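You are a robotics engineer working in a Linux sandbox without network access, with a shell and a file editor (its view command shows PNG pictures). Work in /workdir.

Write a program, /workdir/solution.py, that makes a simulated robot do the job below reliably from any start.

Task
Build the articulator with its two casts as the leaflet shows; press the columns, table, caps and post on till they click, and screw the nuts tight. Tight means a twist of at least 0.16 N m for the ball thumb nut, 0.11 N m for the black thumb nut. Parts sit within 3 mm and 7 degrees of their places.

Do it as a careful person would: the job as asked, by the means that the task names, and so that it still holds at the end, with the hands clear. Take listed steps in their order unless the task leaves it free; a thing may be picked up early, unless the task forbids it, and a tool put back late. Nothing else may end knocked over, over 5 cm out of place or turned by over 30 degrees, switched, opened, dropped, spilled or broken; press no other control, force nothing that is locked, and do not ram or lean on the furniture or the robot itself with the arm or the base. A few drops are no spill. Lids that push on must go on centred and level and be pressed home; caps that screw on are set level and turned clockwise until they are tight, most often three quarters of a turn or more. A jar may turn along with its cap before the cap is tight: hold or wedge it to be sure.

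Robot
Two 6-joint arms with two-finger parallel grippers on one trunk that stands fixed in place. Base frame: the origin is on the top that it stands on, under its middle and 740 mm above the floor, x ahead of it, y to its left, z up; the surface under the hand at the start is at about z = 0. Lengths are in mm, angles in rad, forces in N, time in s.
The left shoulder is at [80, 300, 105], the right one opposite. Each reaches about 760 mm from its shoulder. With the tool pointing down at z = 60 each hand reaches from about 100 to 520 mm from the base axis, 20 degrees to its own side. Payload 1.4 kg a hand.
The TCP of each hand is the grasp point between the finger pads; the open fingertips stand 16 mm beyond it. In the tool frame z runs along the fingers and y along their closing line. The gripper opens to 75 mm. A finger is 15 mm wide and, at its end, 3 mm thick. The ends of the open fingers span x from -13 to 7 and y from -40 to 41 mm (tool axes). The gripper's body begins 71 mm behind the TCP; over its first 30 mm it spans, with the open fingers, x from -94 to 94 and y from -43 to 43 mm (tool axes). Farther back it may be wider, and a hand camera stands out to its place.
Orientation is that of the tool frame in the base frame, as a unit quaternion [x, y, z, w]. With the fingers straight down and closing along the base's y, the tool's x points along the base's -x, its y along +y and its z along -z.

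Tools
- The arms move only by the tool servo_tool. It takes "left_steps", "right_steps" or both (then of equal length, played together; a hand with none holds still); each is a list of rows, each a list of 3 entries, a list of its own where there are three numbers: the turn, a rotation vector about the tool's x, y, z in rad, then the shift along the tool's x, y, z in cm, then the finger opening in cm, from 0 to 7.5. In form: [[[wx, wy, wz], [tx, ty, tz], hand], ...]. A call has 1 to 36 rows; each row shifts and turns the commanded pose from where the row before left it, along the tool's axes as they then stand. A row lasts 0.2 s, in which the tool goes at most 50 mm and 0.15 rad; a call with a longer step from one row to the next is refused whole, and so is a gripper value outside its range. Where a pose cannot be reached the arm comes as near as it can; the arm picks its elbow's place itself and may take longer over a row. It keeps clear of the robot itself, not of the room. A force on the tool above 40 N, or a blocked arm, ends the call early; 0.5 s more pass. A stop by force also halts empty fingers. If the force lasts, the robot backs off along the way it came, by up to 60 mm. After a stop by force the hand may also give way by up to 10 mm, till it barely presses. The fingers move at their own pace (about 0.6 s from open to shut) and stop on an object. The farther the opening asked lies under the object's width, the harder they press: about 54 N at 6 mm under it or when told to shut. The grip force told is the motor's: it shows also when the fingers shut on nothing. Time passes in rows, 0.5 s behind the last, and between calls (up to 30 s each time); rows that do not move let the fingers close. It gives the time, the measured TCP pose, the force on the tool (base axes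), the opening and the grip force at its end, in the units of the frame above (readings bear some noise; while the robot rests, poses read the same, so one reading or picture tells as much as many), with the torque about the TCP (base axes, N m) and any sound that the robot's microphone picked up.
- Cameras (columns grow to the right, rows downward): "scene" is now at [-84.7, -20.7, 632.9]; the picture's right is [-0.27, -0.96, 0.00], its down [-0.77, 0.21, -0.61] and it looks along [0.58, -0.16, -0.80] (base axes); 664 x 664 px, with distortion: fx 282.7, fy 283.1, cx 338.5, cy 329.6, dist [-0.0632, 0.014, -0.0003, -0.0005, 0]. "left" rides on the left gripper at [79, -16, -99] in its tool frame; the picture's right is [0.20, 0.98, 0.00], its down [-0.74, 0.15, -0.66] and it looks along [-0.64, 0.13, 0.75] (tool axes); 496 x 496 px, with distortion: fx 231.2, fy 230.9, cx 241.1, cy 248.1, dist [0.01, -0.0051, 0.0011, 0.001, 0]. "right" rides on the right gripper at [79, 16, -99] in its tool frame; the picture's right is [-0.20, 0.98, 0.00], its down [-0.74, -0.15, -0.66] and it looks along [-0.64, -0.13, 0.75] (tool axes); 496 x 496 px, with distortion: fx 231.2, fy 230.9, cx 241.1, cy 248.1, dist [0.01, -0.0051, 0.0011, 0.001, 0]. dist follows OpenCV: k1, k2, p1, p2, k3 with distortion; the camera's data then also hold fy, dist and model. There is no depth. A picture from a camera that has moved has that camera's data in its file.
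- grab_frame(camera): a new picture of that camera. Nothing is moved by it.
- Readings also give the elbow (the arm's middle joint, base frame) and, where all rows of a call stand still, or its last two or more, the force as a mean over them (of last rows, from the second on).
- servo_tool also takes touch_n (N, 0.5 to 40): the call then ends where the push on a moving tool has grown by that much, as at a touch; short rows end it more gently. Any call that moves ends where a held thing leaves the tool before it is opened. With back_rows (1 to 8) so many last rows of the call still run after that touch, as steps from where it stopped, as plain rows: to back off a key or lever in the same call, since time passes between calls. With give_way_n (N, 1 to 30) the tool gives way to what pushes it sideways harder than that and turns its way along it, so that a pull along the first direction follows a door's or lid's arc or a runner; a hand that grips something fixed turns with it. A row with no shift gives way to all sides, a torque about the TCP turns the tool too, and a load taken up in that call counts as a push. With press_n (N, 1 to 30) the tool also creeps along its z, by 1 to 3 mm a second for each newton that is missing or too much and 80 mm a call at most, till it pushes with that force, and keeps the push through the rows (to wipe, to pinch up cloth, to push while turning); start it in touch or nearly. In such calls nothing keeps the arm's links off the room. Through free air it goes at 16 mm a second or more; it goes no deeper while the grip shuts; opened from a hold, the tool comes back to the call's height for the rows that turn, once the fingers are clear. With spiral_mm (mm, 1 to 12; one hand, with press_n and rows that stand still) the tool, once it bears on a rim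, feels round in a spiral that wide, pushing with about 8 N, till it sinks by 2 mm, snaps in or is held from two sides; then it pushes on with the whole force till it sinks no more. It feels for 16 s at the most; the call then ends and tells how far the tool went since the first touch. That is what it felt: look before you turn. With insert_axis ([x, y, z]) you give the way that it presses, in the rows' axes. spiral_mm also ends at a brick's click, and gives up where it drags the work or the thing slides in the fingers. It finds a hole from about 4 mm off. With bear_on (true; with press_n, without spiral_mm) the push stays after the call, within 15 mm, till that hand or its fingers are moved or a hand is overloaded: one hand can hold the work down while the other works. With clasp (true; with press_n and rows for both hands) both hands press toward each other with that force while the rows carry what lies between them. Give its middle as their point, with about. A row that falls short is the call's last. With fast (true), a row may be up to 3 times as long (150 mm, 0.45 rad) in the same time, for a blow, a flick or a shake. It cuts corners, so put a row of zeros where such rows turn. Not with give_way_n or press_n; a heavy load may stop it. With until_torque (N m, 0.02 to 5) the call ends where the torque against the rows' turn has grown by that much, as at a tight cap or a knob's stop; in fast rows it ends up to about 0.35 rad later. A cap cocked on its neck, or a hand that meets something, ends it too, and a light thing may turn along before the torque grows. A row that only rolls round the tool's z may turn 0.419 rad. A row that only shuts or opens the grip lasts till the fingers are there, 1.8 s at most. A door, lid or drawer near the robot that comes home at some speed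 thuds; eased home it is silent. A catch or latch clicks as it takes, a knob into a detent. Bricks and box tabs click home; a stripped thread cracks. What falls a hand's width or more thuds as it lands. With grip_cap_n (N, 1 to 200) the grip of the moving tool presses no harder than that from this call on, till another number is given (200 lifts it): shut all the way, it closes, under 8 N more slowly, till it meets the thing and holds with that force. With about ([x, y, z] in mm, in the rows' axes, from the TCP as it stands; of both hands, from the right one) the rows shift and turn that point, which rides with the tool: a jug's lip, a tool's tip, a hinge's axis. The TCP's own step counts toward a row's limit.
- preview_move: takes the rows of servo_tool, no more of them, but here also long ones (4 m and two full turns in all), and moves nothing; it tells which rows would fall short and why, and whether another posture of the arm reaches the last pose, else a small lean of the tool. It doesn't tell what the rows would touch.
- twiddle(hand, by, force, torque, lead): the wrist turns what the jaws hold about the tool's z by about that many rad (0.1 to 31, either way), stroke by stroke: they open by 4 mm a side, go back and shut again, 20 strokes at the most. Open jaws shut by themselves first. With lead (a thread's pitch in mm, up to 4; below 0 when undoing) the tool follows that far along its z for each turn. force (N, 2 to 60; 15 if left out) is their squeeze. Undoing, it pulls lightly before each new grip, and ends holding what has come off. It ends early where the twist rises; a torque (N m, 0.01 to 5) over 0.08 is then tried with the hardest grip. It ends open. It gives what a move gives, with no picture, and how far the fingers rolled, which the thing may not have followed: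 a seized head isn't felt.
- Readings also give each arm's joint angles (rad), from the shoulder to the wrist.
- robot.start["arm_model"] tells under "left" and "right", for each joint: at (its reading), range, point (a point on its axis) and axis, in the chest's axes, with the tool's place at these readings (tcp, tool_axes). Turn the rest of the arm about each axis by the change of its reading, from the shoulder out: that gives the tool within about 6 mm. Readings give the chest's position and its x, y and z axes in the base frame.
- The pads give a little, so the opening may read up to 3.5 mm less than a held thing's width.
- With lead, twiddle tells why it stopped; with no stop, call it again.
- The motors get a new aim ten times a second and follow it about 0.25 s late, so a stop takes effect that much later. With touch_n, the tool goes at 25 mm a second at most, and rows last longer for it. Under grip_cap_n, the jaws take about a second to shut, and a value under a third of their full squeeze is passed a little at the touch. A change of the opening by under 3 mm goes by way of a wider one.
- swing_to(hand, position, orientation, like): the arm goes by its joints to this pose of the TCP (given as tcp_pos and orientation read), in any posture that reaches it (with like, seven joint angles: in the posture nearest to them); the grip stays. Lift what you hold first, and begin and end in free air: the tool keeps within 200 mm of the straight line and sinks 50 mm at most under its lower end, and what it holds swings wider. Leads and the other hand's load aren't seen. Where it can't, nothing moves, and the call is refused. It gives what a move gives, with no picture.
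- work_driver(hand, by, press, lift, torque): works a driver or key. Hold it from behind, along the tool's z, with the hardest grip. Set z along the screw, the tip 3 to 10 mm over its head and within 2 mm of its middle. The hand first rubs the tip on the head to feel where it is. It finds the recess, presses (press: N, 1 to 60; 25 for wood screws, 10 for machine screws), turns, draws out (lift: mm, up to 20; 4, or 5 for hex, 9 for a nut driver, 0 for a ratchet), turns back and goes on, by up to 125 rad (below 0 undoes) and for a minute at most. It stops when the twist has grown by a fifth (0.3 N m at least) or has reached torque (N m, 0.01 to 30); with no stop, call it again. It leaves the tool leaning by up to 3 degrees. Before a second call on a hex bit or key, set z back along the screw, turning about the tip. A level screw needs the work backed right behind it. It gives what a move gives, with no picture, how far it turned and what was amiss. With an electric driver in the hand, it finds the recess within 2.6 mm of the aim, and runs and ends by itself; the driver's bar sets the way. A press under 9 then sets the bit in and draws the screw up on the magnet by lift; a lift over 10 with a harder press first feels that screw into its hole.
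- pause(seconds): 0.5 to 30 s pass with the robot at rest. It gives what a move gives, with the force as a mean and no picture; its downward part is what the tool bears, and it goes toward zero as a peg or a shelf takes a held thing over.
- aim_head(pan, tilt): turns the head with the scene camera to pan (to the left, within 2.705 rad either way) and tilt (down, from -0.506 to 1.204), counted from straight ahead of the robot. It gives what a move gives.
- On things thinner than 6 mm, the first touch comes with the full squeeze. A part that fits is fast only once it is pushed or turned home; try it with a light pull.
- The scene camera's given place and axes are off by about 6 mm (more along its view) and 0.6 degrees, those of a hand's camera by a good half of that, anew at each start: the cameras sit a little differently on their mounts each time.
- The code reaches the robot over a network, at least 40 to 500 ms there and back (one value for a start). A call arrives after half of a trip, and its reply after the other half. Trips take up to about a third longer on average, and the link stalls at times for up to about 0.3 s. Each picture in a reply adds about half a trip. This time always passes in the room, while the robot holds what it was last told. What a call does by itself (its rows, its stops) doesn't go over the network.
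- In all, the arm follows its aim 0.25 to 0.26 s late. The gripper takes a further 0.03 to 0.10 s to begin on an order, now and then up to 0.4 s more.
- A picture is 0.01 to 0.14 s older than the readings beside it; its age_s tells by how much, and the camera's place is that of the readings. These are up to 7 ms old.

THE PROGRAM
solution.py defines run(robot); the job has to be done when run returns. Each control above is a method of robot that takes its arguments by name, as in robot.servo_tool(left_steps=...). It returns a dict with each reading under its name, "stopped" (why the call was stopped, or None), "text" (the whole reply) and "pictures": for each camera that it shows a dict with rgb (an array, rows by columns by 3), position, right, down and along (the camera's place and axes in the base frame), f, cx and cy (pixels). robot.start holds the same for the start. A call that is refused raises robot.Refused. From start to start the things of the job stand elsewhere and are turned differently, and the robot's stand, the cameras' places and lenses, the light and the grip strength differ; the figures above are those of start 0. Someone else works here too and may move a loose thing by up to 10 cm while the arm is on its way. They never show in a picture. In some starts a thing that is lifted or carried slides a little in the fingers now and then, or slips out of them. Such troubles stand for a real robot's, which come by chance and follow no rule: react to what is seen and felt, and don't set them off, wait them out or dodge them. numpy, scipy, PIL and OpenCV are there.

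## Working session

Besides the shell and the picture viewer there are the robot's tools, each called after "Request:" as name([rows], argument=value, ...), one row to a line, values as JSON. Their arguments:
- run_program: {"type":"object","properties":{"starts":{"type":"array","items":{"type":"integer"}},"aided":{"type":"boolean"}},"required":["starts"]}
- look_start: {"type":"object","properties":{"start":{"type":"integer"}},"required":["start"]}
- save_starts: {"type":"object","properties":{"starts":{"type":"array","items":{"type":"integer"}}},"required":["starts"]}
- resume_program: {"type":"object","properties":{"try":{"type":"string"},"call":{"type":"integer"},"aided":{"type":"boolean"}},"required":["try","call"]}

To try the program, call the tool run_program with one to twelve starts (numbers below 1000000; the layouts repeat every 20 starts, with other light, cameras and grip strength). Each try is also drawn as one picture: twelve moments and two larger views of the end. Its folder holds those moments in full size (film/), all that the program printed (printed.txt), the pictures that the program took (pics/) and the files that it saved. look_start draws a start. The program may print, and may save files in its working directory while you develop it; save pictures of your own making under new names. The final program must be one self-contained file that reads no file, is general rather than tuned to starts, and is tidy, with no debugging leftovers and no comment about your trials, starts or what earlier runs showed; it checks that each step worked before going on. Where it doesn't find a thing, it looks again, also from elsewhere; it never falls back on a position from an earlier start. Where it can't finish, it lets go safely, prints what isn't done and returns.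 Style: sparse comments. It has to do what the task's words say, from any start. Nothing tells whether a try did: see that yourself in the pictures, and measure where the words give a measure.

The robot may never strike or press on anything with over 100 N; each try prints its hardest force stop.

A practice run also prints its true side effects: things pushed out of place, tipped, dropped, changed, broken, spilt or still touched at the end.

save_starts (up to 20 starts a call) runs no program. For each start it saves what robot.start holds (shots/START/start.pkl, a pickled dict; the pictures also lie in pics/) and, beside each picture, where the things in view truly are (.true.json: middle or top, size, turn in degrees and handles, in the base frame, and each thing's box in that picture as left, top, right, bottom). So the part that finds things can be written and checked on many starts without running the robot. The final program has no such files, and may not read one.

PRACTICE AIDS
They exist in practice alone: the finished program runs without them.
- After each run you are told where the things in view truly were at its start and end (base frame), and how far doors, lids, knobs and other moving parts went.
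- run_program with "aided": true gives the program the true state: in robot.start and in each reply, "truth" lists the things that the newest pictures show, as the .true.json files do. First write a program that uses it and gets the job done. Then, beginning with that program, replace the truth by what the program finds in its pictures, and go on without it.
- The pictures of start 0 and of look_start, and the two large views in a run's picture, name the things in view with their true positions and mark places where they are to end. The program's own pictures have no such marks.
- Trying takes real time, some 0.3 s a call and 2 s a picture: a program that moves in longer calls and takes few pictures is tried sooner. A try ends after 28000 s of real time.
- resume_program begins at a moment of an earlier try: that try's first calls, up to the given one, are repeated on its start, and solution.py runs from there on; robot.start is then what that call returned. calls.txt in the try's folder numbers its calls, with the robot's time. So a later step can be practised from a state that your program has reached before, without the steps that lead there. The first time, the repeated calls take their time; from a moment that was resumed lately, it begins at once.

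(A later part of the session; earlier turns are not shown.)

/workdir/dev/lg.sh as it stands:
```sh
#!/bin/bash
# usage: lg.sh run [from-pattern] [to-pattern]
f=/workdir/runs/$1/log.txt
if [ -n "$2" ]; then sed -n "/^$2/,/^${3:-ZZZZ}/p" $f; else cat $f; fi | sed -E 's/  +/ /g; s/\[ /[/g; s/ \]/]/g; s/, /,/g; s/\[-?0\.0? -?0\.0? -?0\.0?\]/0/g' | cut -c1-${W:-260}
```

Request:
run_program(starts=[20,21,22,23])

```text
start 20: the program ran to its end; ended at 915 s after 224 calls; force stops 0; side effects: none; picture: runs/016_start20/film.png
truly, at the start (base frame, mm): cross bar middle [230.0, 55.0, 13.0], turned -90.0 degrees; green mounting plate middle [225.0, -200.0, 16.0], turned -90.0 degrees; yellow lower cast middle [230.0, -297.0, 28.0], turned -90.0 degrees; pink wax bite middle [327.0, 60.0, 14.0], turned -90.0 degrees; orange mounting plate middle [320.0, -240.0, 22.0], turned -90.0 degrees; upper frame middle [371.0, -360.0, 21.0], turned -90.0 degrees; yellow lock pin middle [415.0, -170.0, 37.0], turned -90.0 degrees; yellow lock pin middle [415.0, -210.0, 37.0], turned -90.0 degrees; incisal pin middle [415.0, -250.0, 73.0], turned -90.0 degrees; red column middle [420.0, 155.0, 51.0], turned -90.0 degrees; blue column middle [420.0, 220.0, 51.0], turned -90.0 degrees; ball thumb nut middle [360.0, 155.0, 24.0], turned -90.0 degrees; ball thumb nut middle [360.0, 220.0, 24.0], turned -90.0 degrees; incisal table middle [300.0, 155.0, 14.0], turned -90.0 degrees; black thumb nut middle [405.0, -50.0, 15.0], turned -90.0 degrees; teal condyle cap middle [240.0, 160.0, 14.0], turned -90.0 degrees
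truly, at the end (base frame, mm): cross bar middle [251.0, 181.0, 85.0], turned 170.0 degrees; green mounting plate middle [225.0, -200.0, 16.0], turned -90.0 degrees; yellow lower cast middle [230.0, -297.0, 28.0], turned -90.0 degrees; pink wax bite middle [312.0, 232.0, 14.0], turned -83.0 degrees; blue upper cast middle [230.0, -394.0, 32.0], turned -90.0 degrees; orange mounting plate middle [320.0, -240.0, 22.0], turned -90.0 degrees; upper frame middle [371.0, -360.0, 21.0], turned -90.0 degrees; yellow lock pin middle [415.0, -170.0, 37.0], turned -90.0 degrees; yellow lock pin middle [415.0, -210.0, 37.0], turned -90.0 degrees; incisal pin middle [415.0, -250.0, 73.0], turned -90.0 degrees; red column middle [307.0, 170.0, 70.0], turned 125.0 degrees; blue column middle [393.0, 95.0, 69.0], turned -89.0 degrees; ball thumb nut middle [300.0, 171.0, 125.0], turned 62.0 degrees; ball thumb nut middle [359.0, 222.0, 24.0], turned -97.0 degrees; incisal table middle [267.0, 163.0, 14.0], turned -65.0 degrees; black thumb nut middle [405.0, -50.0, 15.0], turned -90.0 degrees
the red column has lost its place
the left ball nut or its place has moved
the left ball nut slipped out of the left hand
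the left ball nut does not sit right
out of reach of the left hand
giving up on the left ball nut
Not done: left ball nut, right ball nut, green plate, incisa
t 914 calls 224 cpu 542

start 21: the program ran to its end; ended at 1376 s after 581 calls; force stops 0; side effects: none; picture: runs/016_start21/film.png
truly, at the start (base frame, mm): cross bar middle [230.0, 55.0, 13.0], turned -90.0 degrees; green mounting plate middle [225.0, -200.0, 16.0], turned -90.0 degrees; yellow lower cast middle [230.0, -297.0, 28.0], turned -90.0 degrees; pink wax bite middle [327.0, 60.0, 14.0], turned -90.0 degrees; blue upper cast middle [230.0, -394.0, 32.0], turned -90.0 degrees; orange mounting plate middle [320.0, -240.0, 22.0], turned -90.0 degrees; upper frame middle [372.0, -360.0, 21.0], turned -90.0 degrees; yellow lock pin middle [415.0, -170.0, 37.0], turned -90.0 degrees; yellow lock pin middle [415.0, -210.0, 37.0], turned -90.0 degrees; incisal pin middle [416.0, -248.0, 73.0], turned -90.0 degrees; red column middle [420.0, 155.0, 51.0], turned -90.0 degrees; blue column middle [420.0, 220.0, 51.0], turned -90.0 degrees; ball thumb nut middle [360.0, 155.0, 24.0], turned -90.0 degrees; ball thumb nut middle [360.0, 220.0, 24.0], turned -90.0 degrees; incisal table middle [300.0, 155.0, 14.0], turned -90.0 degrees; black thumb nut middle [405.0, -50.0, 15.0], turned -90.0 degrees
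truly, at the end (base frame, mm): cross bar middle [309.0, -85.0, 99.0], turned -90.0 degrees; green mounting plate middle [250.0, -85.0, 34.0], turned -91.0 degrees; yellow lower cast middle [249.0, -85.0, 55.0], turned -91.0 degrees; pink wax bite middle [250.0, -85.0, 77.0], turned -92.0 degrees; blue upper cast middle [249.0, -85.0, 102.0], turned -93.0 degrees; orange mounting plate middle [249.0, -85.0, 132.0], turned -94.0 degrees; upper frame middle [252.0, -85.0, 139.0], turned -90.0 degrees; yellow lock pin middle [415.0, -170.0, 37.0], turned -90.0 degrees; yellow lock pin middle [415.0, -210.0, 37.0], turned -90.0 degrees; incisal pin middle [192.0, -85.0, 103.0], turned -75.0 degrees; red column middle [310.0, -30.0, 69.0], turned -76.0 degrees; blue column middle [310.0, -140.0, 69.0], turned -128.0 degrees; ball thumb nut middle [310.0, -30.0, 120.0], turned -139.0 degrees; ball thumb nut middle [310.0, -140.0, 120.0], turned -152.0 degrees; incisal table middle [192.0, -85.0, 32.0], turned -110.0 degrees; black thumb nut middle [243.0, -85.0, 144.0], turned -147.0 degrees
the right teal cap does not sit right
the incisal pin does not sit right
the incisal pin does not sit right
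the incisal pin does not sit right
the incisal pin does not sit right
the incisal pin does not sit right
Not done: incisal pin, left lock pin, right lock pin, red ca
t 1376 calls 581 cpu 283

start 22: the program ran to its end; ended at 1360 s after 621 calls; force stops 0; side effects: none; picture: runs/016_start22/film.png
truly, at the start (base frame, mm): cross bar middle [230.0, 55.0, 13.0], turned -90.0 degrees; green mounting plate middle [225.0, -200.0, 16.0], turned -90.0 degrees; yellow lower cast middle [230.0, -297.0, 28.0], turned -90.0 degrees; pink wax bite middle [327.0, 60.0, 14.0], turned -90.0 degrees; orange mounting plate middle [320.0, -240.0, 22.0], turned -90.0 degrees; upper frame middle [372.0, -360.0, 21.0], turned -90.0 degrees; yellow lock pin middle [415.0, -170.0, 37.0], turned -90.0 degrees; yellow lock pin middle [415.0, -210.0, 37.0], turned -90.0 degrees; incisal pin middle [416.0, -248.0, 73.0], turned -89.0 degrees; red column middle [420.0, 155.0, 51.0], turned -90.0 degrees; blue column middle [420.0, 220.0, 51.0], turned -90.0 degrees; ball thumb nut middle [360.0, 155.0, 24.0], turned -90.0 degrees; ball thumb nut middle [360.0, 220.0, 24.0], turned -90.0 degrees; incisal table middle [300.0, 155.0, 14.0], turned -90.0 degrees; black thumb nut middle [405.0, -50.0, 15.0], turned -90.0 degrees; teal condyle cap middle [240.0, 160.0, 14.0], turned -90.0 degrees
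truly, at the end (base frame, mm): cross bar middle [310.0, -85.0, 99.0], turned -91.0 degrees; green mounting plate middle [250.0, -85.0, 34.0], turned -91.0 degrees; yellow lower cast middle [250.0, -86.0, 55.0], turned -91.0 degrees; pink wax bite middle [251.0, -86.0, 77.0], turned -92.0 degrees; blue upper cast middle [249.0, -86.0, 102.0], turned -92.0 degrees; orange mounting plate middle [249.0, -86.0, 132.0], turned -92.0 degrees; upper frame middle [252.0, -86.0, 139.0], turned -90.0 degrees; yellow lock pin middle [310.0, -58.0, 124.0], turned -60.0 degrees; yellow lock pin middle [303.0, 86.0, 15.0], turned -90.0 degrees; incisal pin middle [192.0, -86.0, 103.0], turned -62.0 degrees; red column middle [310.0, -30.0, 69.0], turned -67.0 degrees; blue column middle [310.0, -140.0, 69.0], turned -148.0 degrees; ball thumb nut middle [310.0, -30.0, 120.0], turned -146.0 degrees; ball thumb nut middle [310.0, -140.0, 120.0], turned 176.0 degrees; incisal table middle [192.0, -85.0, 32.0], turned -159.0 degrees; black thumb nut middle [243.0, -86.0, 144.0], turned -139.0 degrees
the incisal pin does not sit right
the incisal pin does not sit right
the incisal pin does not sit right
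the incisal pin slipped out of the right hand
the right lock pin does not go on
no way to take the right lock pin
Not done: right lock pin, red cap
t 1360 calls 621 cpu 354

start 23: the program ran to its end; ended at 1391 s after 604 calls; force stops 0; side effects: none; picture: runs/016_start23/film.png
truly, at the start (base frame, mm): cross bar middle [230.0, 55.0, 13.0], turned -90.0 degrees; green mounting plate middle [225.0, -200.0, 16.0], turned -90.0 degrees; yellow lower cast middle [230.0, -297.0, 28.0], turned -90.0 degrees; pink wax bite middle [327.0, 60.0, 14.0], turned -90.0 degrees; blue upper cast middle [230.0, -394.0, 32.0], turned -90.0 degrees; orange mounting plate middle [320.0, -240.0, 22.0], turned -90.0 degrees; upper frame middle [371.0, -360.0, 21.0], turned -90.0 degrees; yellow lock pin middle [415.0, -170.0, 37.0], turned -90.0 degrees; yellow lock pin middle [415.0, -210.0, 37.0], turned -90.0 degrees; incisal pin middle [415.0, -250.0, 73.0], turned -90.0 degrees; red column middle [420.0, 155.0, 51.0], turned -90.0 degrees; blue column middle [420.0, 220.0, 51.0], turned -90.0 degrees; ball thumb nut middle [360.0, 155.0, 24.0], turned -90.0 degrees; ball thumb nut middle [360.0, 220.0, 24.0], turned -90.0 degrees; incisal table middle [300.0, 155.0, 14.0], turned -90.0 degrees; black thumb nut middle [405.0, -50.0, 15.0], turned -90.0 degrees
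truly, at the end (base frame, mm): cross bar middle [356.0, -110.0, 99.0], turned -134.0 degrees; green mounting plate middle [313.0, -70.0, 34.0], turned -133.0 degrees; yellow lower cast middle [314.0, -70.0, 55.0], turned -133.0 degrees; pink wax bite middle [315.0, -70.0, 77.0], turned -132.0 degrees; blue upper cast middle [315.0, -69.0, 101.0], turned -132.0 degrees; orange mounting plate middle [315.0, -70.0, 137.0], turned -138.0 degrees; upper frame middle [316.0, -72.0, 145.0], turned -136.0 degrees; yellow lock pin middle [378.0, -94.0, 133.0], turned -123.0 degrees; yellow lock pin middle [354.0, 63.0, 15.0], turned 111.0 degrees; incisal pin middle [278.0, -26.0, 103.0], turned -65.0 degrees; red column middle [394.0, -72.0, 69.0], turned -179.0 degrees; blue column middle [318.0, -151.0, 69.0], turned -180.0 degrees; ball thumb nut middle [394.0, -72.0, 120.0], turned 162.0 degrees; ball thumb nut middle [318.0, -151.0, 120.0], turned 166.0 degrees; incisal table middle [271.0, -29.0, 32.0], turned 130.0 degrees; black thumb nut middle [310.0, -67.0, 149.0], turned 152.0 degrees
the green plate is not where it was
missed the lower cast
the incisal pin has lost its place
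the incisal pin does not sit right
the incisal pin does not sit right
no way to take the right lock pin
Not done: right lock pin, red cap
t 1391 calls 604 cpu 330
```

View /workdir/runs/016_start20/film.png

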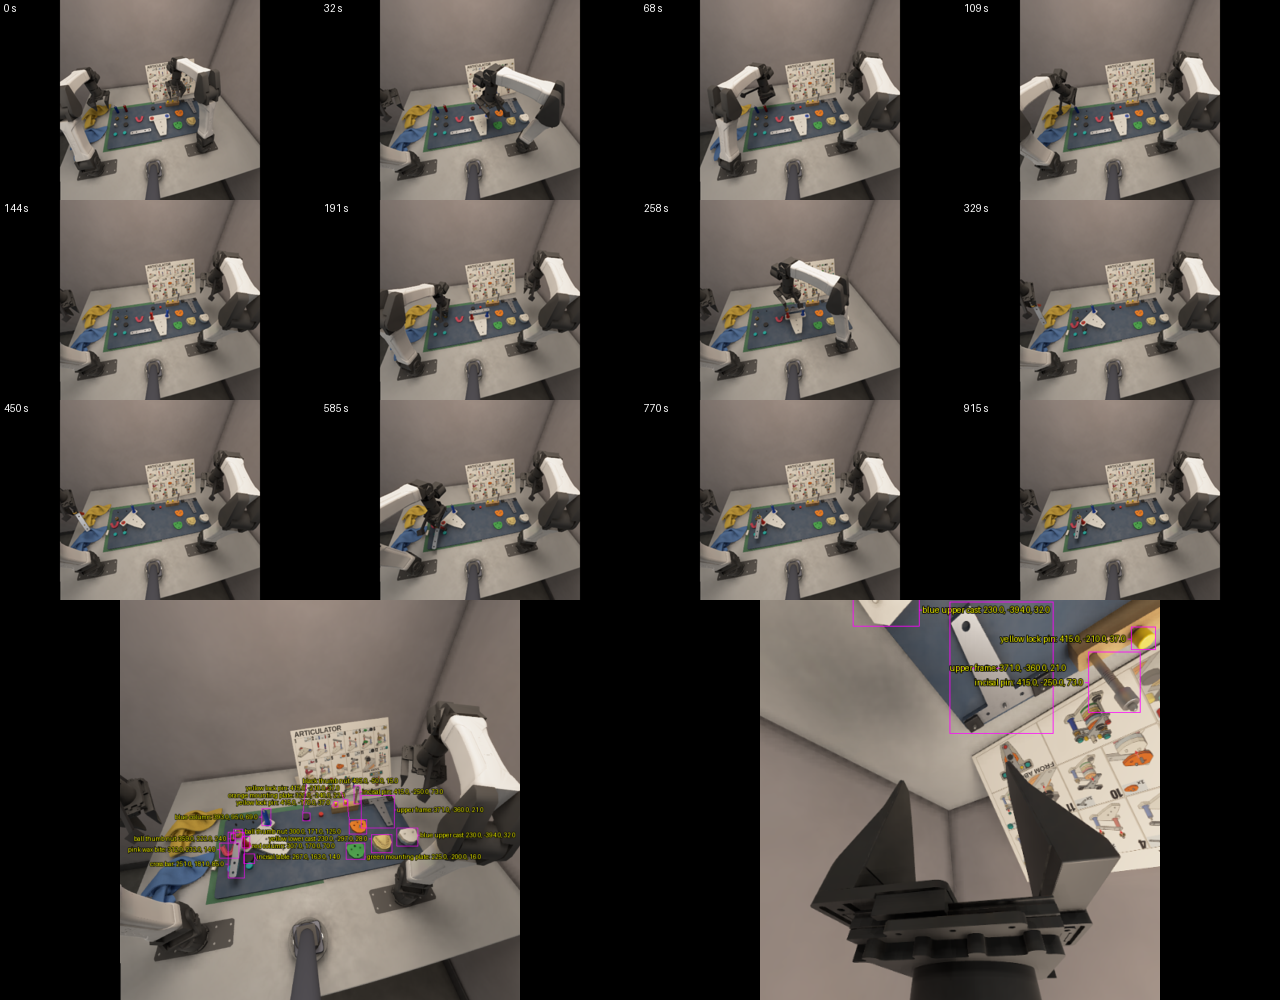

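```bash
cd /workdir; W=210 dev/lg.sh 016_start20 "ADD cross bar" "ZZZ" | head -90
```

```text
ADD cross bar
SNAP 46
 plan 0.5s right c0.26 grip0 pitch 8 slant 8 yaw 90
47 t144 l=27rows [169.5 553.8 -221.5] [-0.98 0.23 -1.16] g27 -> [308.2,390.6,216.5] F [3.1,2.3,2.7] M [-0.03,0.08,-0.01] gap 26.5 0.1
48 t149 r=18rows [-180.2 455.9 193.8] [-0.54 0.2 -1.9] g36 -> [230.1,53.9,68.8] F [-0.9,-0.7,2.4] M [-0.05,0.0,-0.04] gap 36.1 0.1
49 LOOK right 0.7s all 0.94 {'cross bar': [0.98,593.1,0.97,1.0]}
50 t152 r=4rows [1.9 0.3 34.9] [-0.01 -0.01 0.] g36 -> [229.6,57.9,33.3] F [0.1,-1.7,0.5] M [-0.07,0.01,-0.01] gap 36.1 0.1
51 LOOK right 0.5s all 0.91 {}
52 t154 r=2rows [0.9 0.4 3.8] 0 g36 -> [229.6,57.8,29.5] F [0.5,1.7,2.5] M [-0.08,0.0,0.01] gap 36.1 0.0
53 t155 r=1rows 0 0 g0 grip_cap_n=200 -> [229.7,58.3,29.3] F [-1.5,-4.6,-0.6] M [0.05,-0.09,0.02] gap 21.1 54.1
54 t156 r=2rows [-2.6 -0. -14.6] 0 g0 -> [229.5,59.0,40.6] F [-0.6,-1.1,-3.5] M [0.03,-0.07,-0.01] gap 21.1 54.0
55 t162 r=21rows [106.1 -82.8 -148.4] [0.01 -0. -0.02] g0 -> [312.2,-84.6,152.5] F [4.0,2.3,2.0] M [-0.02,0.01,0.0] gap 21.1 53.5
56 LOOK right 1.2s all 0.89 {'cross bar': [0.92,538.61,0.92,0.74]}
57 t165 r=4rows [0.2 1.9 14.] [0.01 0. -0.] g0 -> [308.9,-82.1,137.9] F [4.5,3.0,0.7] M [0.0,0.05,0.05] gap 21.1 53.5
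58 LOOK right 1.1s all 0.87 {'cross bar': [0.89,543.08,0.91,0.75]}
 off [-1.91 0.4 -1.45] [0.12 0.82 0.11] in hand [1.82 -0.01 19.54]
59 t170 r=12rows [4.6 -1.4 27.8] [0.01 0. 0.] g0 touch_n=14 -> [310.5,-82.8,113.5] F [4.5,4.1,8.6] M [-0.18,0.16,-0.03] gap 21.1 54.3
60 LOOK right 1.0s all 0.88 {'cross bar': [0.89,514.16,0.9,0.7]}
 seen [-0.24 0.15 0.19] [0.23 -0.3 -0.07]
61 t173 r=4rows [-2.4 0.2 -18.8] [0.01 -0.01 0.] g30 -> [310.6,-82.5,129.3] F [-0.6,-1.1,-3.2] M [0.02,-0.05,-0.01] gap 30.0 0.0
62 LOOK right 0.7s all 0.86 {'cross bar': [0.82,617.0,0.97,0.96]}
 ends [-0.17 0.18 86.06] [0.1 -0.88 0.01]
ADD left ball nut
SNAP 62
 plan 1.7s left c0.27 grip0 pitch 8 slant 8 yaw -7
63 t181 r=17rows [186.7 -236.8 -125.8] [0.51 -0.16 1.9] g30 -> [310.2,-391.8,218.4] F [3.7,-2.3,4.2] M [0.04,-0.01,0.06] gap 30.0 0.0
64 t183 l=8rows [25. -259.6 147.3] [0.16 0.15 0.49] g37 -> [359.6,146.7,72.4] F [5.8,-3.9,0.9] M [0.04,0.04,0.03] gap 37.6 0.1
65 LOOK left 0.5s all 0.92 {'left ball nut': [0.86,243.58,0.85,0.86]}
66 t186 l=4rows [8.7 -1.9 33.9] 0 g37 -> [359.5,144.3,38.2] F [-4.1,2.9,0.6] M [-0.06,0.05,-0.02] gap 37.6 0.0
67 LOOK left 0.4s all 0.92 {}
68 t188 l=3rows [2.6 -1.3 5.9] 0 g37 -> [358.2,143.9,32.8] F [0.6,-0.2,1.5] M [-0.01,0.0,-0.01] gap 37.6 0.1
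69 t189 l=1rows 0 0 g0 grip_cap_n=200 -> [358.7,143.5,32.7] F [-4.6,3.9,0.3] M [-0.01,0.03,-0.01] gap 22.8 53.7
70 t190 l=2rows [-4. -0.2 -14.4] 0 g0 -> [359.8,142.9,44.8] F [-1.4,1.3,-2.7] M [-0.02,-0.03,0.01] gap 22.8 54.1
71 t194 l=11rows [-78.7 -203.8 -101.4] [0.18 -0.01 0.82] g0 -> [299.5,-49.7,161.0] F [5.4,-7.6,2.4] M [0.02,0.01,0.04] gap 22.8 54.2
72 LOOK left 1.1s all 0.87 {'left ball nut': [0.88,232.27,0.78,0.67]}
73 t197 l=4rows [2.7 -0.3 15.5] 0 g0 -> [299.9,-51.4,145.0] F [4.6,-6.5,3.1] M [0.02,0.01,-0.01] gap 22.8 53.8
74 LOOK left 1.0s all 0.87 {'left ball nut': [0.87,232.35,0.73,0.67]}
 off [-0.55 -0.33 0.02] [0.29 0.12 -0.] in hand [1.08 0.04 21.11]
75 t201 l=7rows [3.3 -0. 12.2] [0. -0.01 -0.] g0 touch_n=14 -> [301.3,-50.4,135.2] F [-3.4,6.3,-1.3] M [0.14,0.06,0.0] gap 22.8 54.4
76 LOOK left 1.0s all 0.87 {'left ball nut': [0.87,232.91,0.69,0.67]}
 seen [-0.06 0.02 6.28] [-0.09 -0.14 0.]
77 t205 l=7rows [-8.8 2.1 -38.] [-0. -0.01 0.] g32 -> [304.5,-54.7,172.6] F [-4.8,8.8,-5.1] M [-0.18,-0.14,0.01] gap 31.8 0.0
78 LOOK left 1.0s all 0.88 {'left ball nut': [0.78,258.59,0.84,0.87]}
 ends [-0.12 -0.09 84.15] [0.1 -0.2 -165.14]
ADD left ball nut
SNAP 78
 range left 16
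79 t212 l=18rows [-4.1 -15.8 -14.1] [-0.14 0.02 -2.02] g37 -> [301.5,-49.7,184.9] F [4.9,-5.2,1.8] M [-0.19,-0.2,-0.05] gap 38.1 0.1
80 LOOK left 0.6s all 0.89 {'left ball nut': [0.81,217.52,0.81,0.83]}
81 t214 l=4rows [-2.3 7. 43.] [-0.07 -0.02 -0.01] g37 -> [295.2,-41.4,145.2] F [2.6,-3.6,10.9] M [0.12,-0.08,-0.01] gap 38.0 0.0
82 LOOK left 0.5s all 0.87 {}
83 t217 l=5rows [3. -8.2 11.1] [0.02 -0.01 0.] g37 -> [294.8,-42.4,142.3] F [-2.1,7.4,19.4] M [0.13,-0.22,0.04] gap 37.4 0.0
84 t224 l=17rows [-3.7 -14.5 1.4] [0.11 -0.01 3.93] g0 fast=True grip_cap_n=25.2 -> [303.6,-56.7,144.5] F [-7.1,3.5,22.0] M [0.14,0.3,0.13] gap 8.3 26.6
85 t228 l=18rows [7. 3.6 5.6] [-0.06 0.01 -3.93] g33 fast=True -> [316.2,-44.4,120.6] F [7.8,-3.1,2.9] M [0.14,-0.21,-0.13] gap 33.7 0.1
86 LOOK left 0.7s all 0.79 {'red column': [0.49,38.46,1.0,0.18],'left ball nut': [0.69,339.81,0.76,0.83]}
 stroke 15 [-0.1 -0.14 5.55] twist 0.04000000000000001 25.200000000000003 base [6.11 -0.7] -0.89
87 t232 l=17rows [6.5 3.6 0.6] [0.01 0.09 3.92] g0 fast=True grip_cap_n=25.2 -> [313.2,-33.8,119.2] F [-2.6,3.5,-2.0] M [0.08,-0.05,-0.04] gap 0.0 41.6 stopped in row 2 (left hand): the held thing left the tool
88 t234 l=3rows [19. -1.2 -18.4] [0.02 0.12 0.] g33 fast=True -> [302.6,-54.3,135.1] F [2.5,-3.0,-2.0] M [0.05,-0.08,0.05] gap 32.8 0.0
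89 LOOK left 0.8s all 0.82 {'base': [0.61,572.65,0.97,0.34],'red column': [0.59,39.34,1.0,0.22],'left ball nut': [0.76,287.15,0.76,0.84]}
 stroke 0 [-0.12 -0.13 5.67] twist -0.15 25.200000000000003 base [6.32 -0.86] -1.08
90 t240 l=17rows [-9.8 -3. 2.3] [0.03 -0.02 3.92] g0 fast=True grip_cap_n=25.2 -> [320.9,-57.7,139.3] F [11.2,-4.9,0.3] M [-0.02,0.09,0.04] gap 23.1 21.2
91 t244 l=18rows [7.7 4.4 -5.3] [-0.06 0.01 -3.93] g33 fast=True -> [326.9,-63.6,141.7] F [2.6,5.6,-2.5] M [-0.16,-0.01,-0.31] gap 32.6 0.1
 FIND 3.7s {} still ['left ball nut']
92 LOOK left 4.3s all 0.57 {'base': [0.04,499.63,0.8,0.27],'cross bar': [0.11,452.56,0.9,0.56],'left ball nut': [0.43,187.29,0.09,0.56]}
 stroke 15 [-0.13 -0.13 5.05] twist -0.07 25.200000000000003 base [6.16 -1.36] -2.54
93 t251 l=5rows [-0.8 -6.8 -31.5] 0 g33 -> [312.2,-55.6,170.3] F [-5.7,6.6,-5.5] M [-0.21,-0.29,0.06] gap 33.0 0.1
94 t254 l=13rows [-275.7 297.8 -79.5] [-0.02 -0.31 0.7] g33 -> [306.5,392.7,225.1] F [0.1,0.3,0.5] M [-0.02,0.01,0.02] gap 33.0 0.0
95 t258 r=10rows [-12.4 371.7 63.9] [-0.31 0.29 -0.83] g75 -> [311.7,-37.1,179.7] F [-3.7,-4.0,-2.7] M [-0.05,-0.06,-0.03] gap 74.9 0.0
96 LOOK right 2.2s all 0.91 {}
 FIND 4.8s {'left ball nut': ([329,-4],0,[0.87,207.04,0.88,0.84])} still []
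ADD left ball nut
SNAP 96
 range left 15
97 t268 r=10rows [46. -368.7 -72.6] [0.31 -0.28 0.83] g75 -> [310.3,-391.3,215.7] F [3.9,-0.5,4.0] M [0.03,0.08,-0.09] gap 74.9 0.0
98 t272 l=11rows [227.6 -303.4 58.6] [0.05 0.29 -0.69] g37 -> [321.5,-19.3,183.3] F [-4.6,4.9,-5.0] M [-0.09,-0.12,-0.05] gap 37.0 0.0
99 LOOK left 0.8s all 0.88 {'left ball nut': [0.78,220.68,0.86,0.83]}
100 t274 l=4rows [0.5 5.1 44.4] [-0.05 -0.01 -0.01] g37 -> [319.5,-18.2,133.6] F [-2.1,3.2,-1.8] M [0.03,-0.01,0.02] gap 37.0 0.2
101 LOOK left 0.5s all 0.88 {}
102 t277 l=2rows [0.8 -3.1 -0.2] [0.02 0.01 0.] g37 -> [322.0,-20.4,133.4] F [2.1,-3.2,0.6] M [0.04,-0.07,0.05] gap 37.0 0.0
103 t282 l=16rows [-4.3 -5. 2.2] [0.03 -0. 3.67] g0 fast=True grip_cap_n=25.2 -> [326.1,-29.1,135.3] F [5.2,-4.3,3.6] M [-0.01,0.03,0.03] gap 22.8 25.6
104 t286 l=17rows [7.2 4.5 -3.1] [-0.02 0.01 -3.66] g33 fast=True -> [323.1,-25.0,135.0] F [6.3,-6.6,1.4] M [-0.03,0.07,-0.05] gap 33.0 0.3
 FIND 5.2s {'left ball nut': ([339,-2],174,[0.85,151.03,0.82,0.5])} still []
105 LOOK left 6.0s all 0.62 {'base': [0.22,620.47,0.98,0.36],'red column': [0.56,42.19,1.0,0.23],'cross bar': [0.3,633.06,0.88,0.61],'left ball nut': [0.85,151.03,0.82,0.5]}
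 stroke 14 [8.52 0.67 14.93] twist -0.06 25.200000000000003 base [22.84 27.73] -2.57
106 t294 l=2rows [0.6 -1.7 -15.2] 0 g33 -> [321.6,-21.9,150.5] F [-4.5,5.0,-2.6] M [-0.03,-0.03,0.0] gap 32.7 0.0
ADD left ball nut
SNAP 106
 plan 0.2s None
 plan 5.7s left c5.96 grip0 pitch 128 slant 57 yaw -38
107 t304 l=16rows [2.4 3.6 -37.7] [0.67 -0.59 1.68] g37 -> [317.8,-9.4,183.0] F [1.3,-0.5,4.3] M [0.07,0.11,-0.06] gap 36.8 0.1
```

```bash
cd /workdir; wc -l src/*.py dev/*; ls runs | tail -20; nproc; cat src/k_job.py
```

```text
     315 src/a_geom.py
      57 src/b_arm.py
     105 src/c_cam.py
     176 src/d_parts.py
     204 src/e_world.py
     212 src/f_view.py
     173 src/g_hunt.py
     190 src/h_arms.py
      99 src/i_plan.py
     165 src/j_eyes.py
     350 src/k_job.py
      22 dev/C.pkl
     454 dev/C2.pkl
    8664 dev/V.pkl
       2 dev/X.npy
      61 dev/ba.py
      88 dev/ba2.py
      41 dev/base0.py
       4 dev/build.py
    9930 dev/c12.pkl
      25 dev/cam.py
    8683 dev/col.pkl
       0 dev/dims.json
       7 dev/ed.py
      16 dev/fing.py
      51 dev/fing2.py
      25 dev/fr.py
      29 dev/fr2.py
      55 dev/k0.py
      55 dev/k1.py
      37 dev/k2.py
      30 dev/k3.py
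       4 dev/lg.sh
      50 dev/lib.py
       9 dev/m1.py
      25 dev/m2.py
      17 dev/m3.py
      35 dev/m4.py
      22 dev/m5.py
      32 dev/m6.py
      14 dev/m7.py
      83 dev/models.py
      19 dev/ortho.py
      14 dev/ov.py
      41 dev/rect.py
      13 dev/sheet.py
      39 dev/sim.py
      11 dev/t1.py
      14 dev/t10.py
      15 dev/t11.py
      18 dev/t12.py
      10 dev/t13.py
      11 dev/t2.py
      26 dev/t3.py
      17 dev/t4.py
      22 dev/t5.py
      10 dev/t6.py
      16 dev/t7.py
      14 dev/t8.py
      16 dev/t9.py
      13 dev/u1.py
      20 dev/u2.py
      33 dev/u3.py
      23 dev/u4.py
      97 dev/wrap.py
       3 dev/x0.npy
      13 dev/zoom.py
   31144 total
013_start6
013_start8
014_start3
014_start4
015_start10
015_start11
015_start12
015_start13
015_start14
015_start15
015_start16
015_start17
015_start18
015_start19
015_start8
015_start9
016_start20
016_start21
016_start22
016_start23
2


# ---------------------------------------------------------------- the job

TRIES = 14


class Job:
    def __init__(self, robot):
        self.world, self.chance = World(robot.start, SHAPES), np.random.default_rng(0)
        self.arms = Arms(robot, self.world)
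        self.eyes = Eyes(robot, self.world, self.arms)

    def seat_of(self, name):
        return self.world.at(PARTS[name].on) @ pose(PARTS[name].seat)

    def miss(self, name, target=None):
        """How far a part is from its seat, or from another target."""
        T = self.world.at(name)
        return between(nearest(self.seat_of(name) if target is None else target, PARTS[name].turns, T), T)

    def on_peg(self, name):
        if not (self.world.known(name) and self.world.known(PARTS[name].on)) or name in self.arms.load.values():
            return False
        off, pin = self.miss(name), name in PINS
        aside = off[:2] + cross(off[3:], SHAPES[name].middle * pin)[:2]
        return norm(aside) < 2.5 and off[2] < PARTS[name].depth and norm(off[3:]) < .1

    def in_place(self, name):
        if name in self.eyes.fast:
            return self.world.known(name)
        return PARTS[name].joint in ('rest', 'pin') and self.on_peg(name) and self.miss(name)[2] < 2.5

    def due(self):
        return [name for name in PARTS if not self.in_place(name)]

    def fasten(self, name):
        self.world.attach(name, PARTS[name].on)
        self.eyes.fast.add(name)

    def top(self, name, T):
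        """How far a part stands up above the fingertips of a hand at T."""
        return carry(self.world.at(name), SHAPES[name].corners)[:, 2].max() - carry(T, PAD)[2] + 3

    def reach(self, name, plan):
        """Brings the open fingers round a part by sight."""
        world, arms, eyes, hand, turns = self.world, self.arms, self.eyes, plan.hand, TURNS[name]
        like = plan.pose @ inv(plan.grasp)

        def goal(height=0.):
            if not world.known(name) or norm(world.at(name)[:3, 3] - like[:3, 3]) > 12:
                raise Trouble(f'the {name} is not where it was')
            T = nearest(world.at(name), turns, like) @ plan.grasp
            return nudge(T, np.r_[height * unit(UP - T[2, 1] * T[:3, 1]), 0, 0, 0])

        arms.park(HANDS[hand == 'left'])
        top = self.top(name, plan.pose)
        arms.travel(hand, above(world, hand, goal(max(top + 12, 40)), 0), min(plan.grip.width + 14, 75))
        world.loosen(name, spread(1, 0, 0, .03) * (world.nodes[name].parent == 'board'))
        eyes.confirm(hand, name)
        arms.line(hand, goal(min(top + 3, 15)), goal(5))
        eyes.look(hand)
        arms.line(hand, goal(), step=3)

    def take(self, name, plan, rise):
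        world, arms, hand, turns = self.world, self.arms, plan.hand, TURNS[name]
        self.reach(name, plan)
        arms.play(hand, [0], False, grip_cap_n=200)
        if not -4.5 < world.gap[hand] - plan.grip.width < 2:
            world.loosen(name, spread(4, 0, 0, .1))
            raise Trouble(f'missed the {name}')
        twin = self.eyes.twin(name)
        if twin and (world.gap[hand] > TWIN_GAP) != (name == 'incisal table') and abs(plan.grasp[2, 1]) < .1:
            world.swap(name, twin)
            raise Trouble(f'this is the {twin}')
        if world.nodes[name].parent != 'board':
            world.loosen(world.root(name), spread(1, 0, 0, .015))
        # The fingers have centred the part and squared it to their pads.
        seen, middle, doubt = world.relative(name, hand)[0], carry(plan.grasp, PAD), world.doubt(name, hand)
        meant = nearest(inv(plan.grasp), turns, seen)
        middle = carry(inv(meant), PAD) if turns == 0 else middle
        R = rot((0, between(meant, seen)[4], 0)) @ meant[:3, :3]
        world.put(name, hand, pose(carry(seen, middle) * (1, 0, 1) - R @ middle, R), np.zeros(6))
        world.loosen(name, np.hypot((.8, .3, .6, .008, .012, .008), doubt * (1, 0, 1, 0, 1, 0)), middle)
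        arms.load[hand] = name
        if rise:
            arms.lift(hand, rise)

    def carrying(self, hand, target, like):
        """The hand's pose near like that brings its load to target."""
        name = self.arms.load[hand]
        local = self.world.relative(name, hand)[0]
        T = nearest(target, TURNS[name], like @ local) @ inv(local)
        if norm(T[:3, 3] - like[:3, 3]) > 15:
            raise Trouble(f'the {name} or its place has moved')
        return T

    def watch(self, hand):
        """Looks at the load and at what it goes onto."""
        name, due = self.arms.load[hand], self.due()
        match = self.eyes.look(hand).matches.get(name)
        for other in self.due():
            if other not in due or not self.world.known('base'):
                raise Trouble(f'the {other} has lost its place')
        if telling(match) and match.edge < .5 and name not in self.arms.balked:
            self.arms.balked.add(name)
            raise Trouble(f'the {name} has turned in the fingers')

    def align(self, hand, target, like, height):
        """Brings the load down to a height over its target by sight."""
        for _ in range(3):
            goal = self.carrying(hand, target(), like)
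            self.arms.line(hand, raised(goal, height + 6), raised(goal, height), step=6)
            self.watch(hand)
            off = self.miss(self.arms.load[hand], raised(target(), height))
            print('  off', off[:3], np.degrees(off[3:]), 'in hand', self.world.nodes[self.arms.load[hand]].local[:3, 3])
            if norm(off[:2]) < 3.5 and off[2] > -4 and norm(off[3:]) < .04:
                return

    def bring(self, hand, like, height):
        self.arms.park(HANDS[hand == 'left'])
        self.arms.travel(hand, above(self.world, hand, like, height + 12))
        self.watch(hand)

    def release(self, hand, parent):
        world, arms, name = self.world, self.arms, self.arms.load[hand]
        arms.load[hand] = None
        arms.balked.discard(name)
        world.attach(name, parent)
        world.loosen(name, spread(.7, 1.5, .02, .02))
        arms.lift(hand, self.top(name, world.at(hand)) + 8, raised(world.at(hand), -.5), world.gap[hand] + 9)
        self.eyes.confirm(hand, name)

    def spots(self, name):
        spots = free_spots(self.world, name)
        return [spots[i] for i in self.chance.choice(30, 5, replace=False)]

    def set_down(self, hand):
        world, name = self.world, self.arms.load[hand]
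        local = world.relative(name, hand)[0]
        space = Space(world, hand, min(world.gap[hand] + 9, 75), without=[name], alone=True)
        place = stance(space, restings(world, name, inv(local), self.spots(name)), 15)
        if not place:
            raise Trouble(f'no place to set the {name} down')
        target = raised(place.pose @ local, -1)
        self.bring(hand, place.pose, 7)
        self.align(hand, lambda: target, place.pose, 7)
        self.arms.line(hand, raised(self.carrying(hand, target, place.pose), -3), step=2, free=False, touch_n=10)
        self.release(hand, 'board')

    def lower(self, hand, like):
        """Lowers the load from just over its seat. A part that bears on a tip or rim is slid over once; a pin goes in by stages."""
        world, arms, name = self.world, self.arms, self.arms.load[hand]
        part = PARTS[name]
        rest, pin = THREAD * (part.joint == 'screw'), part.joint == 'pin'
        slid = pin
        for push in range(4 + pin):
            goal, off = self.carrying(hand, self.seat_of(name), like), self.miss(name)
            if push and part.depth - 4 < off[2] < part.depth + 2:
                if slid:
                    return False
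                arms.line(hand, nudge(goal, np.r_[-1.5 * unit(off[:2]), off[2] - 3, 0, 0, 0]), step=.7, free=False)
                slid = True
            end = rest - 4 if not pin else max(off[2] - 55, -4) if push else part.depth - 12
            arms.line(hand, raised(goal, min(off[2] - 3, part.depth + 2)), raised(goal, end), step=2.5 + 2 * pin, free=False, touch_n=14)
            if arms.clicked() and part.joint == 'click':
                return True
            world.loosen('base', spread(.5, 0, 0, .006))
            self.watch(hand)
            off = self.miss(name)
            aside = norm(off[:2])
            print('  seen', off[:3], np.degrees(off[3:]))
            if pin and not push and aside > 2.8:
                return False
            if aside < (6 if pin else 2.5) and off[2] < (rest + .8 + (aside < .9) if rest else 3.5 if push > pin and part.joint != 'click' else 1.8):
                return True
        return False

    def fit(self, hand, like):
        arms, name = self.arms, self.arms.load[hand]
        part = PARTS[name]
        self.bring(hand, like, part.depth + 7)
        for _ in range(5):
            arms.heard.clear()
            self.align(hand, lambda: self.seat_of(name), like, part.depth + 7)
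            if self.lower(hand, like):
                return self.finish(hand, like)
        arms.balked.add(name)
        arms.lift(hand, part.depth + 8)
        if name in PLAIN and name in arms.fallen:
            self.world.flip(name)
        raise Trouble(f'the {name} does not go on')

    def finish(self, hand, like, again=False):
        """Presses a part home if it has yet to click, lets it go, and checks how it sits."""
        world, arms, name = self.world, self.arms, self.arms.load[hand]
        part = PARTS[name]

        def seated(sigma):
            world.expect(name, part.on, nearest(pose(part.seat), part.turns, world.relative(name, part.on)[0]), sigma)

        if part.joint == 'click' and not arms.clicked():
            arms.line(hand, raised(self.carrying(hand, self.seat_of(name), like), -12), step=2, free=False)
        if part.joint == 'click' and arms.clicked():
            world.loosen(name, spread(1, 1, .01, .01))
            world.loosen('base', spread(.5, 0, 0, .006))
            seated(spread(.7, 1, .02, 1))
        self.release(hand, part.on)
        print('  ends', world.nodes[name].local[:3, 3], np.degrees(rotvec(world.nodes[name].local)))
        if not self.on_peg(name):
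            raise Trouble(f'the {name} does not sit right')
        if part.joint == 'click' and self.miss(name)[2] < (2.5 if arms.clicked() else 1 if again else -9):
            self.fasten(name)
        if self.in_place(name):
            seated(spread(.3, .4, .004, 1) if part.joint == 'click' else spread(.8, .6, .008, 1))
        if name in COVERS:
            self.fasten(COVERS[name])

    def twisting(self, name):
        """The plan for the hand that can turn farthest about a nut, and its poses along a stroke."""
        world, grip, best = self.world, PARTS[name].grips[0], (None, [])
        G = grasp(grip, np.pi / 2, 0)
        for hand in HANDS:
            space, run = Space(world, hand, grip.width + 12, without=[name], alone=True), []
            poses = [T @ G for T in alike(self.seat_of(name), 0)[::-1]]
            postures = [above(world, hand, T, THREAD, lean=.06, room=.01) for T in poses]
            free = [q is not None and abs(q[5]) < 1.9 and space.clearance(q) > 1 for q in postures]
            for T, ok in list(zip(poses, free)) * 2:
                run = run + [T] if ok else []
                best = (hand, run) if len(run) > len(best[1]) else best
        if len(best[1]) < 4:
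            raise Trouble(f'no room to turn the {name}')
        return Plan(0, best[0], grip, G, best[1][0]), best[1]

    def screw(self, name):
        """Turns a nut down stroke by stroke, bearing on it a little so that nothing under it is pulled off.
        The fingers slip before the thread could strip. Once it is snug, they squeeze harder till the twist is enough."""
        world, arms = self.world, self.arms
        plan, run = self.twisting(name)
        hand, squeeze, snug, idle, heights = plan.hand, 14 + 70 * TIGHT[name], False, [.09], []
        print('  range', hand, len(run))
        self.reach(name, plan)
        while self.on_peg(name) and name not in self.eyes.fast and (len(heights) < 10 or heights[-1] < heights[-10] - .4):
            poses = [nearest(world.at(name), 0, T @ inv(plan.grasp)) @ plan.grasp for T in run[:5 if snug else None]]
            low = world.at(hand)[2, 3] - poses[0][2, 3] - (1.5 if snug else 3.5)
            reply = arms.line(hand, 0, *[raised(T, low) for T in poses], step=36, free=False, fast=True, grip_cap_n=squeeze)
            done = int(np.argmin([norm(between(T, world.at(hand))[3:]) for T in poses]))
            arms.line(hand, raised(world.at(hand), -1), plan.grip.width + 10, *poses[done::-1], step=36, fast=True)
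            world.nodes[name].local = raised(world.nodes[name].local, -done / 24 * (not snug))
            world.loosen(name, spread(.05, .4, .002, 0))
            world.loosen('base', spread(1, 0, 0, .02))
            self.eyes.look(hand, [name])
            heights.append(self.miss(name)[2])
            twist = reply[hand + '_moment'][2] - np.median(idle)
            print('  stroke', done, self.miss(name)[:3], 'twist', twist, squeeze, 'base', world.nodes['base'].local[:2, 3], np.degrees(yaw_of(world.nodes['base'].local)).round(2))
            if reply['stopped']:
                continue
            if heights[-1] > 2:
                idle.append(reply[hand + '_moment'][2])
            elif snug and twist > TIGHT[name] + .07:
                self.fasten(name)
            elif snug and twist > .05:
                squeeze = min(squeeze + 5, 55)
            else:
                snug = twist > .05
        arms.lift(hand, self.top(name, world.at(hand)) + 8)

    def make_room(self, name):
        """For a part that cannot be taken: looks at it again, and moves a loose neighbour away."""
        world = self.world
        self.eyes.inspect(name)
        cloud = carry(world.at(name), SHAPES[name].cloud)
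        gaps = {other: SHAPES[other].distance(carry(inv(world.at(other)), cloud), 60) for other in self.due()
                if other != name and world.known(other) and world.nodes[other].parent == 'board'}
        for other in sorted(gaps, key=gaps.get)[:3]:
            spots = self.spots(other)
            plan = gaps[other] < 45 and plan_move(world, other, 15, lambda G: restings(world, other, G, spots), 15)
            if plan:
                self.take(other, plan, 15)
                return self.set_down(plan.hand)
        raise Trouble(f'no way to take the {name}')

    def add(self, name):
        """Takes the next action toward seating a part."""
        world, arms, part = self.world, self.arms, PARTS[name]
        for hand, load in arms.load.items():
            if load and (load != name or load in arms.balked):
                return self.set_down(hand)
        if part.joint == 'screw' and self.on_peg(name):
            return self.screw(name)

        def seatings(G, lift=0.):
            return priced([raised(T, lift) @ G for T in alike(self.seat_of(name), part.turns)])

        if name not in arms.load.values():
            rise = 42 if world.nodes[name].parent == 'rack' else 15 + max(part.depth - self.miss(name)[2], 0) * (norm(self.miss(name)[:2]) < 15)
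            spots, again = self.spots(name), part.joint == 'click' and self.on_peg(name)
            plan = (plan_move(world, name, rise, seatings, part.depth + 8)
                    or plan_move(world, name, rise, lambda G: restings(world, name, G, spots), 15))
            if not plan:
                return self.make_room(name)
            arms.heard.clear()
            self.take(name, plan, rise * (not again))
            if again:
                return self.finish(plan.hand, world.at(plan.hand), again)
        hand = world.nodes[name].parent
        space = Space(world, hand, min(world.gap[hand] + 9, 75), without=[name], alone=True)
        place = stance(space, seatings(inv(world.nodes[name].local), 2.5), part.depth + 3)
        return self.fit(hand, place.pose) if place else self.set_down(hand)

    def free_hands(self):
        """Opens and lifts a hand that has shut without a load."""
        for hand in HANDS:
            if not self.arms.load[hand] and self.arms.opening[hand] == 0:
                self.arms.lift(hand, 30, max(self.world.gap[hand] + 12, 30))

    def work(self):
        tries = Counter()
        self.eyes.discover()
        while self.due():
            name = self.due()[0]
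            tries[name] += 1
            if tries[name] > TRIES:
                raise Defeat(f'giving up on the {name}')
            try:
                self.free_hands()
                self.eyes.search()
                if self.due()[:1] == [name]:
                    self.add(name)
            except Trouble as trouble:
                print(trouble)

    def wind_up(self, hand):
        """Sets down what a hand still holds, and draws it back."""
        for step in (self.free_hands, lambda: self.arms.load[hand] and self.set_down(hand), lambda: self.arms.park(hand)):
            try:
                step()
            except Trouble as trouble:
                print(trouble)


def run(robot):
    job = Job(robot)
    try:
        job.work()
    except (Trouble, Defeat, robot.Refused) as trouble:
        print(trouble)
    for hand in HANDS:
        job.wind_up(hand)
    print('Not done: ' + ', '.join(job.due()) if job.due() else 'The articulator is built.')
```

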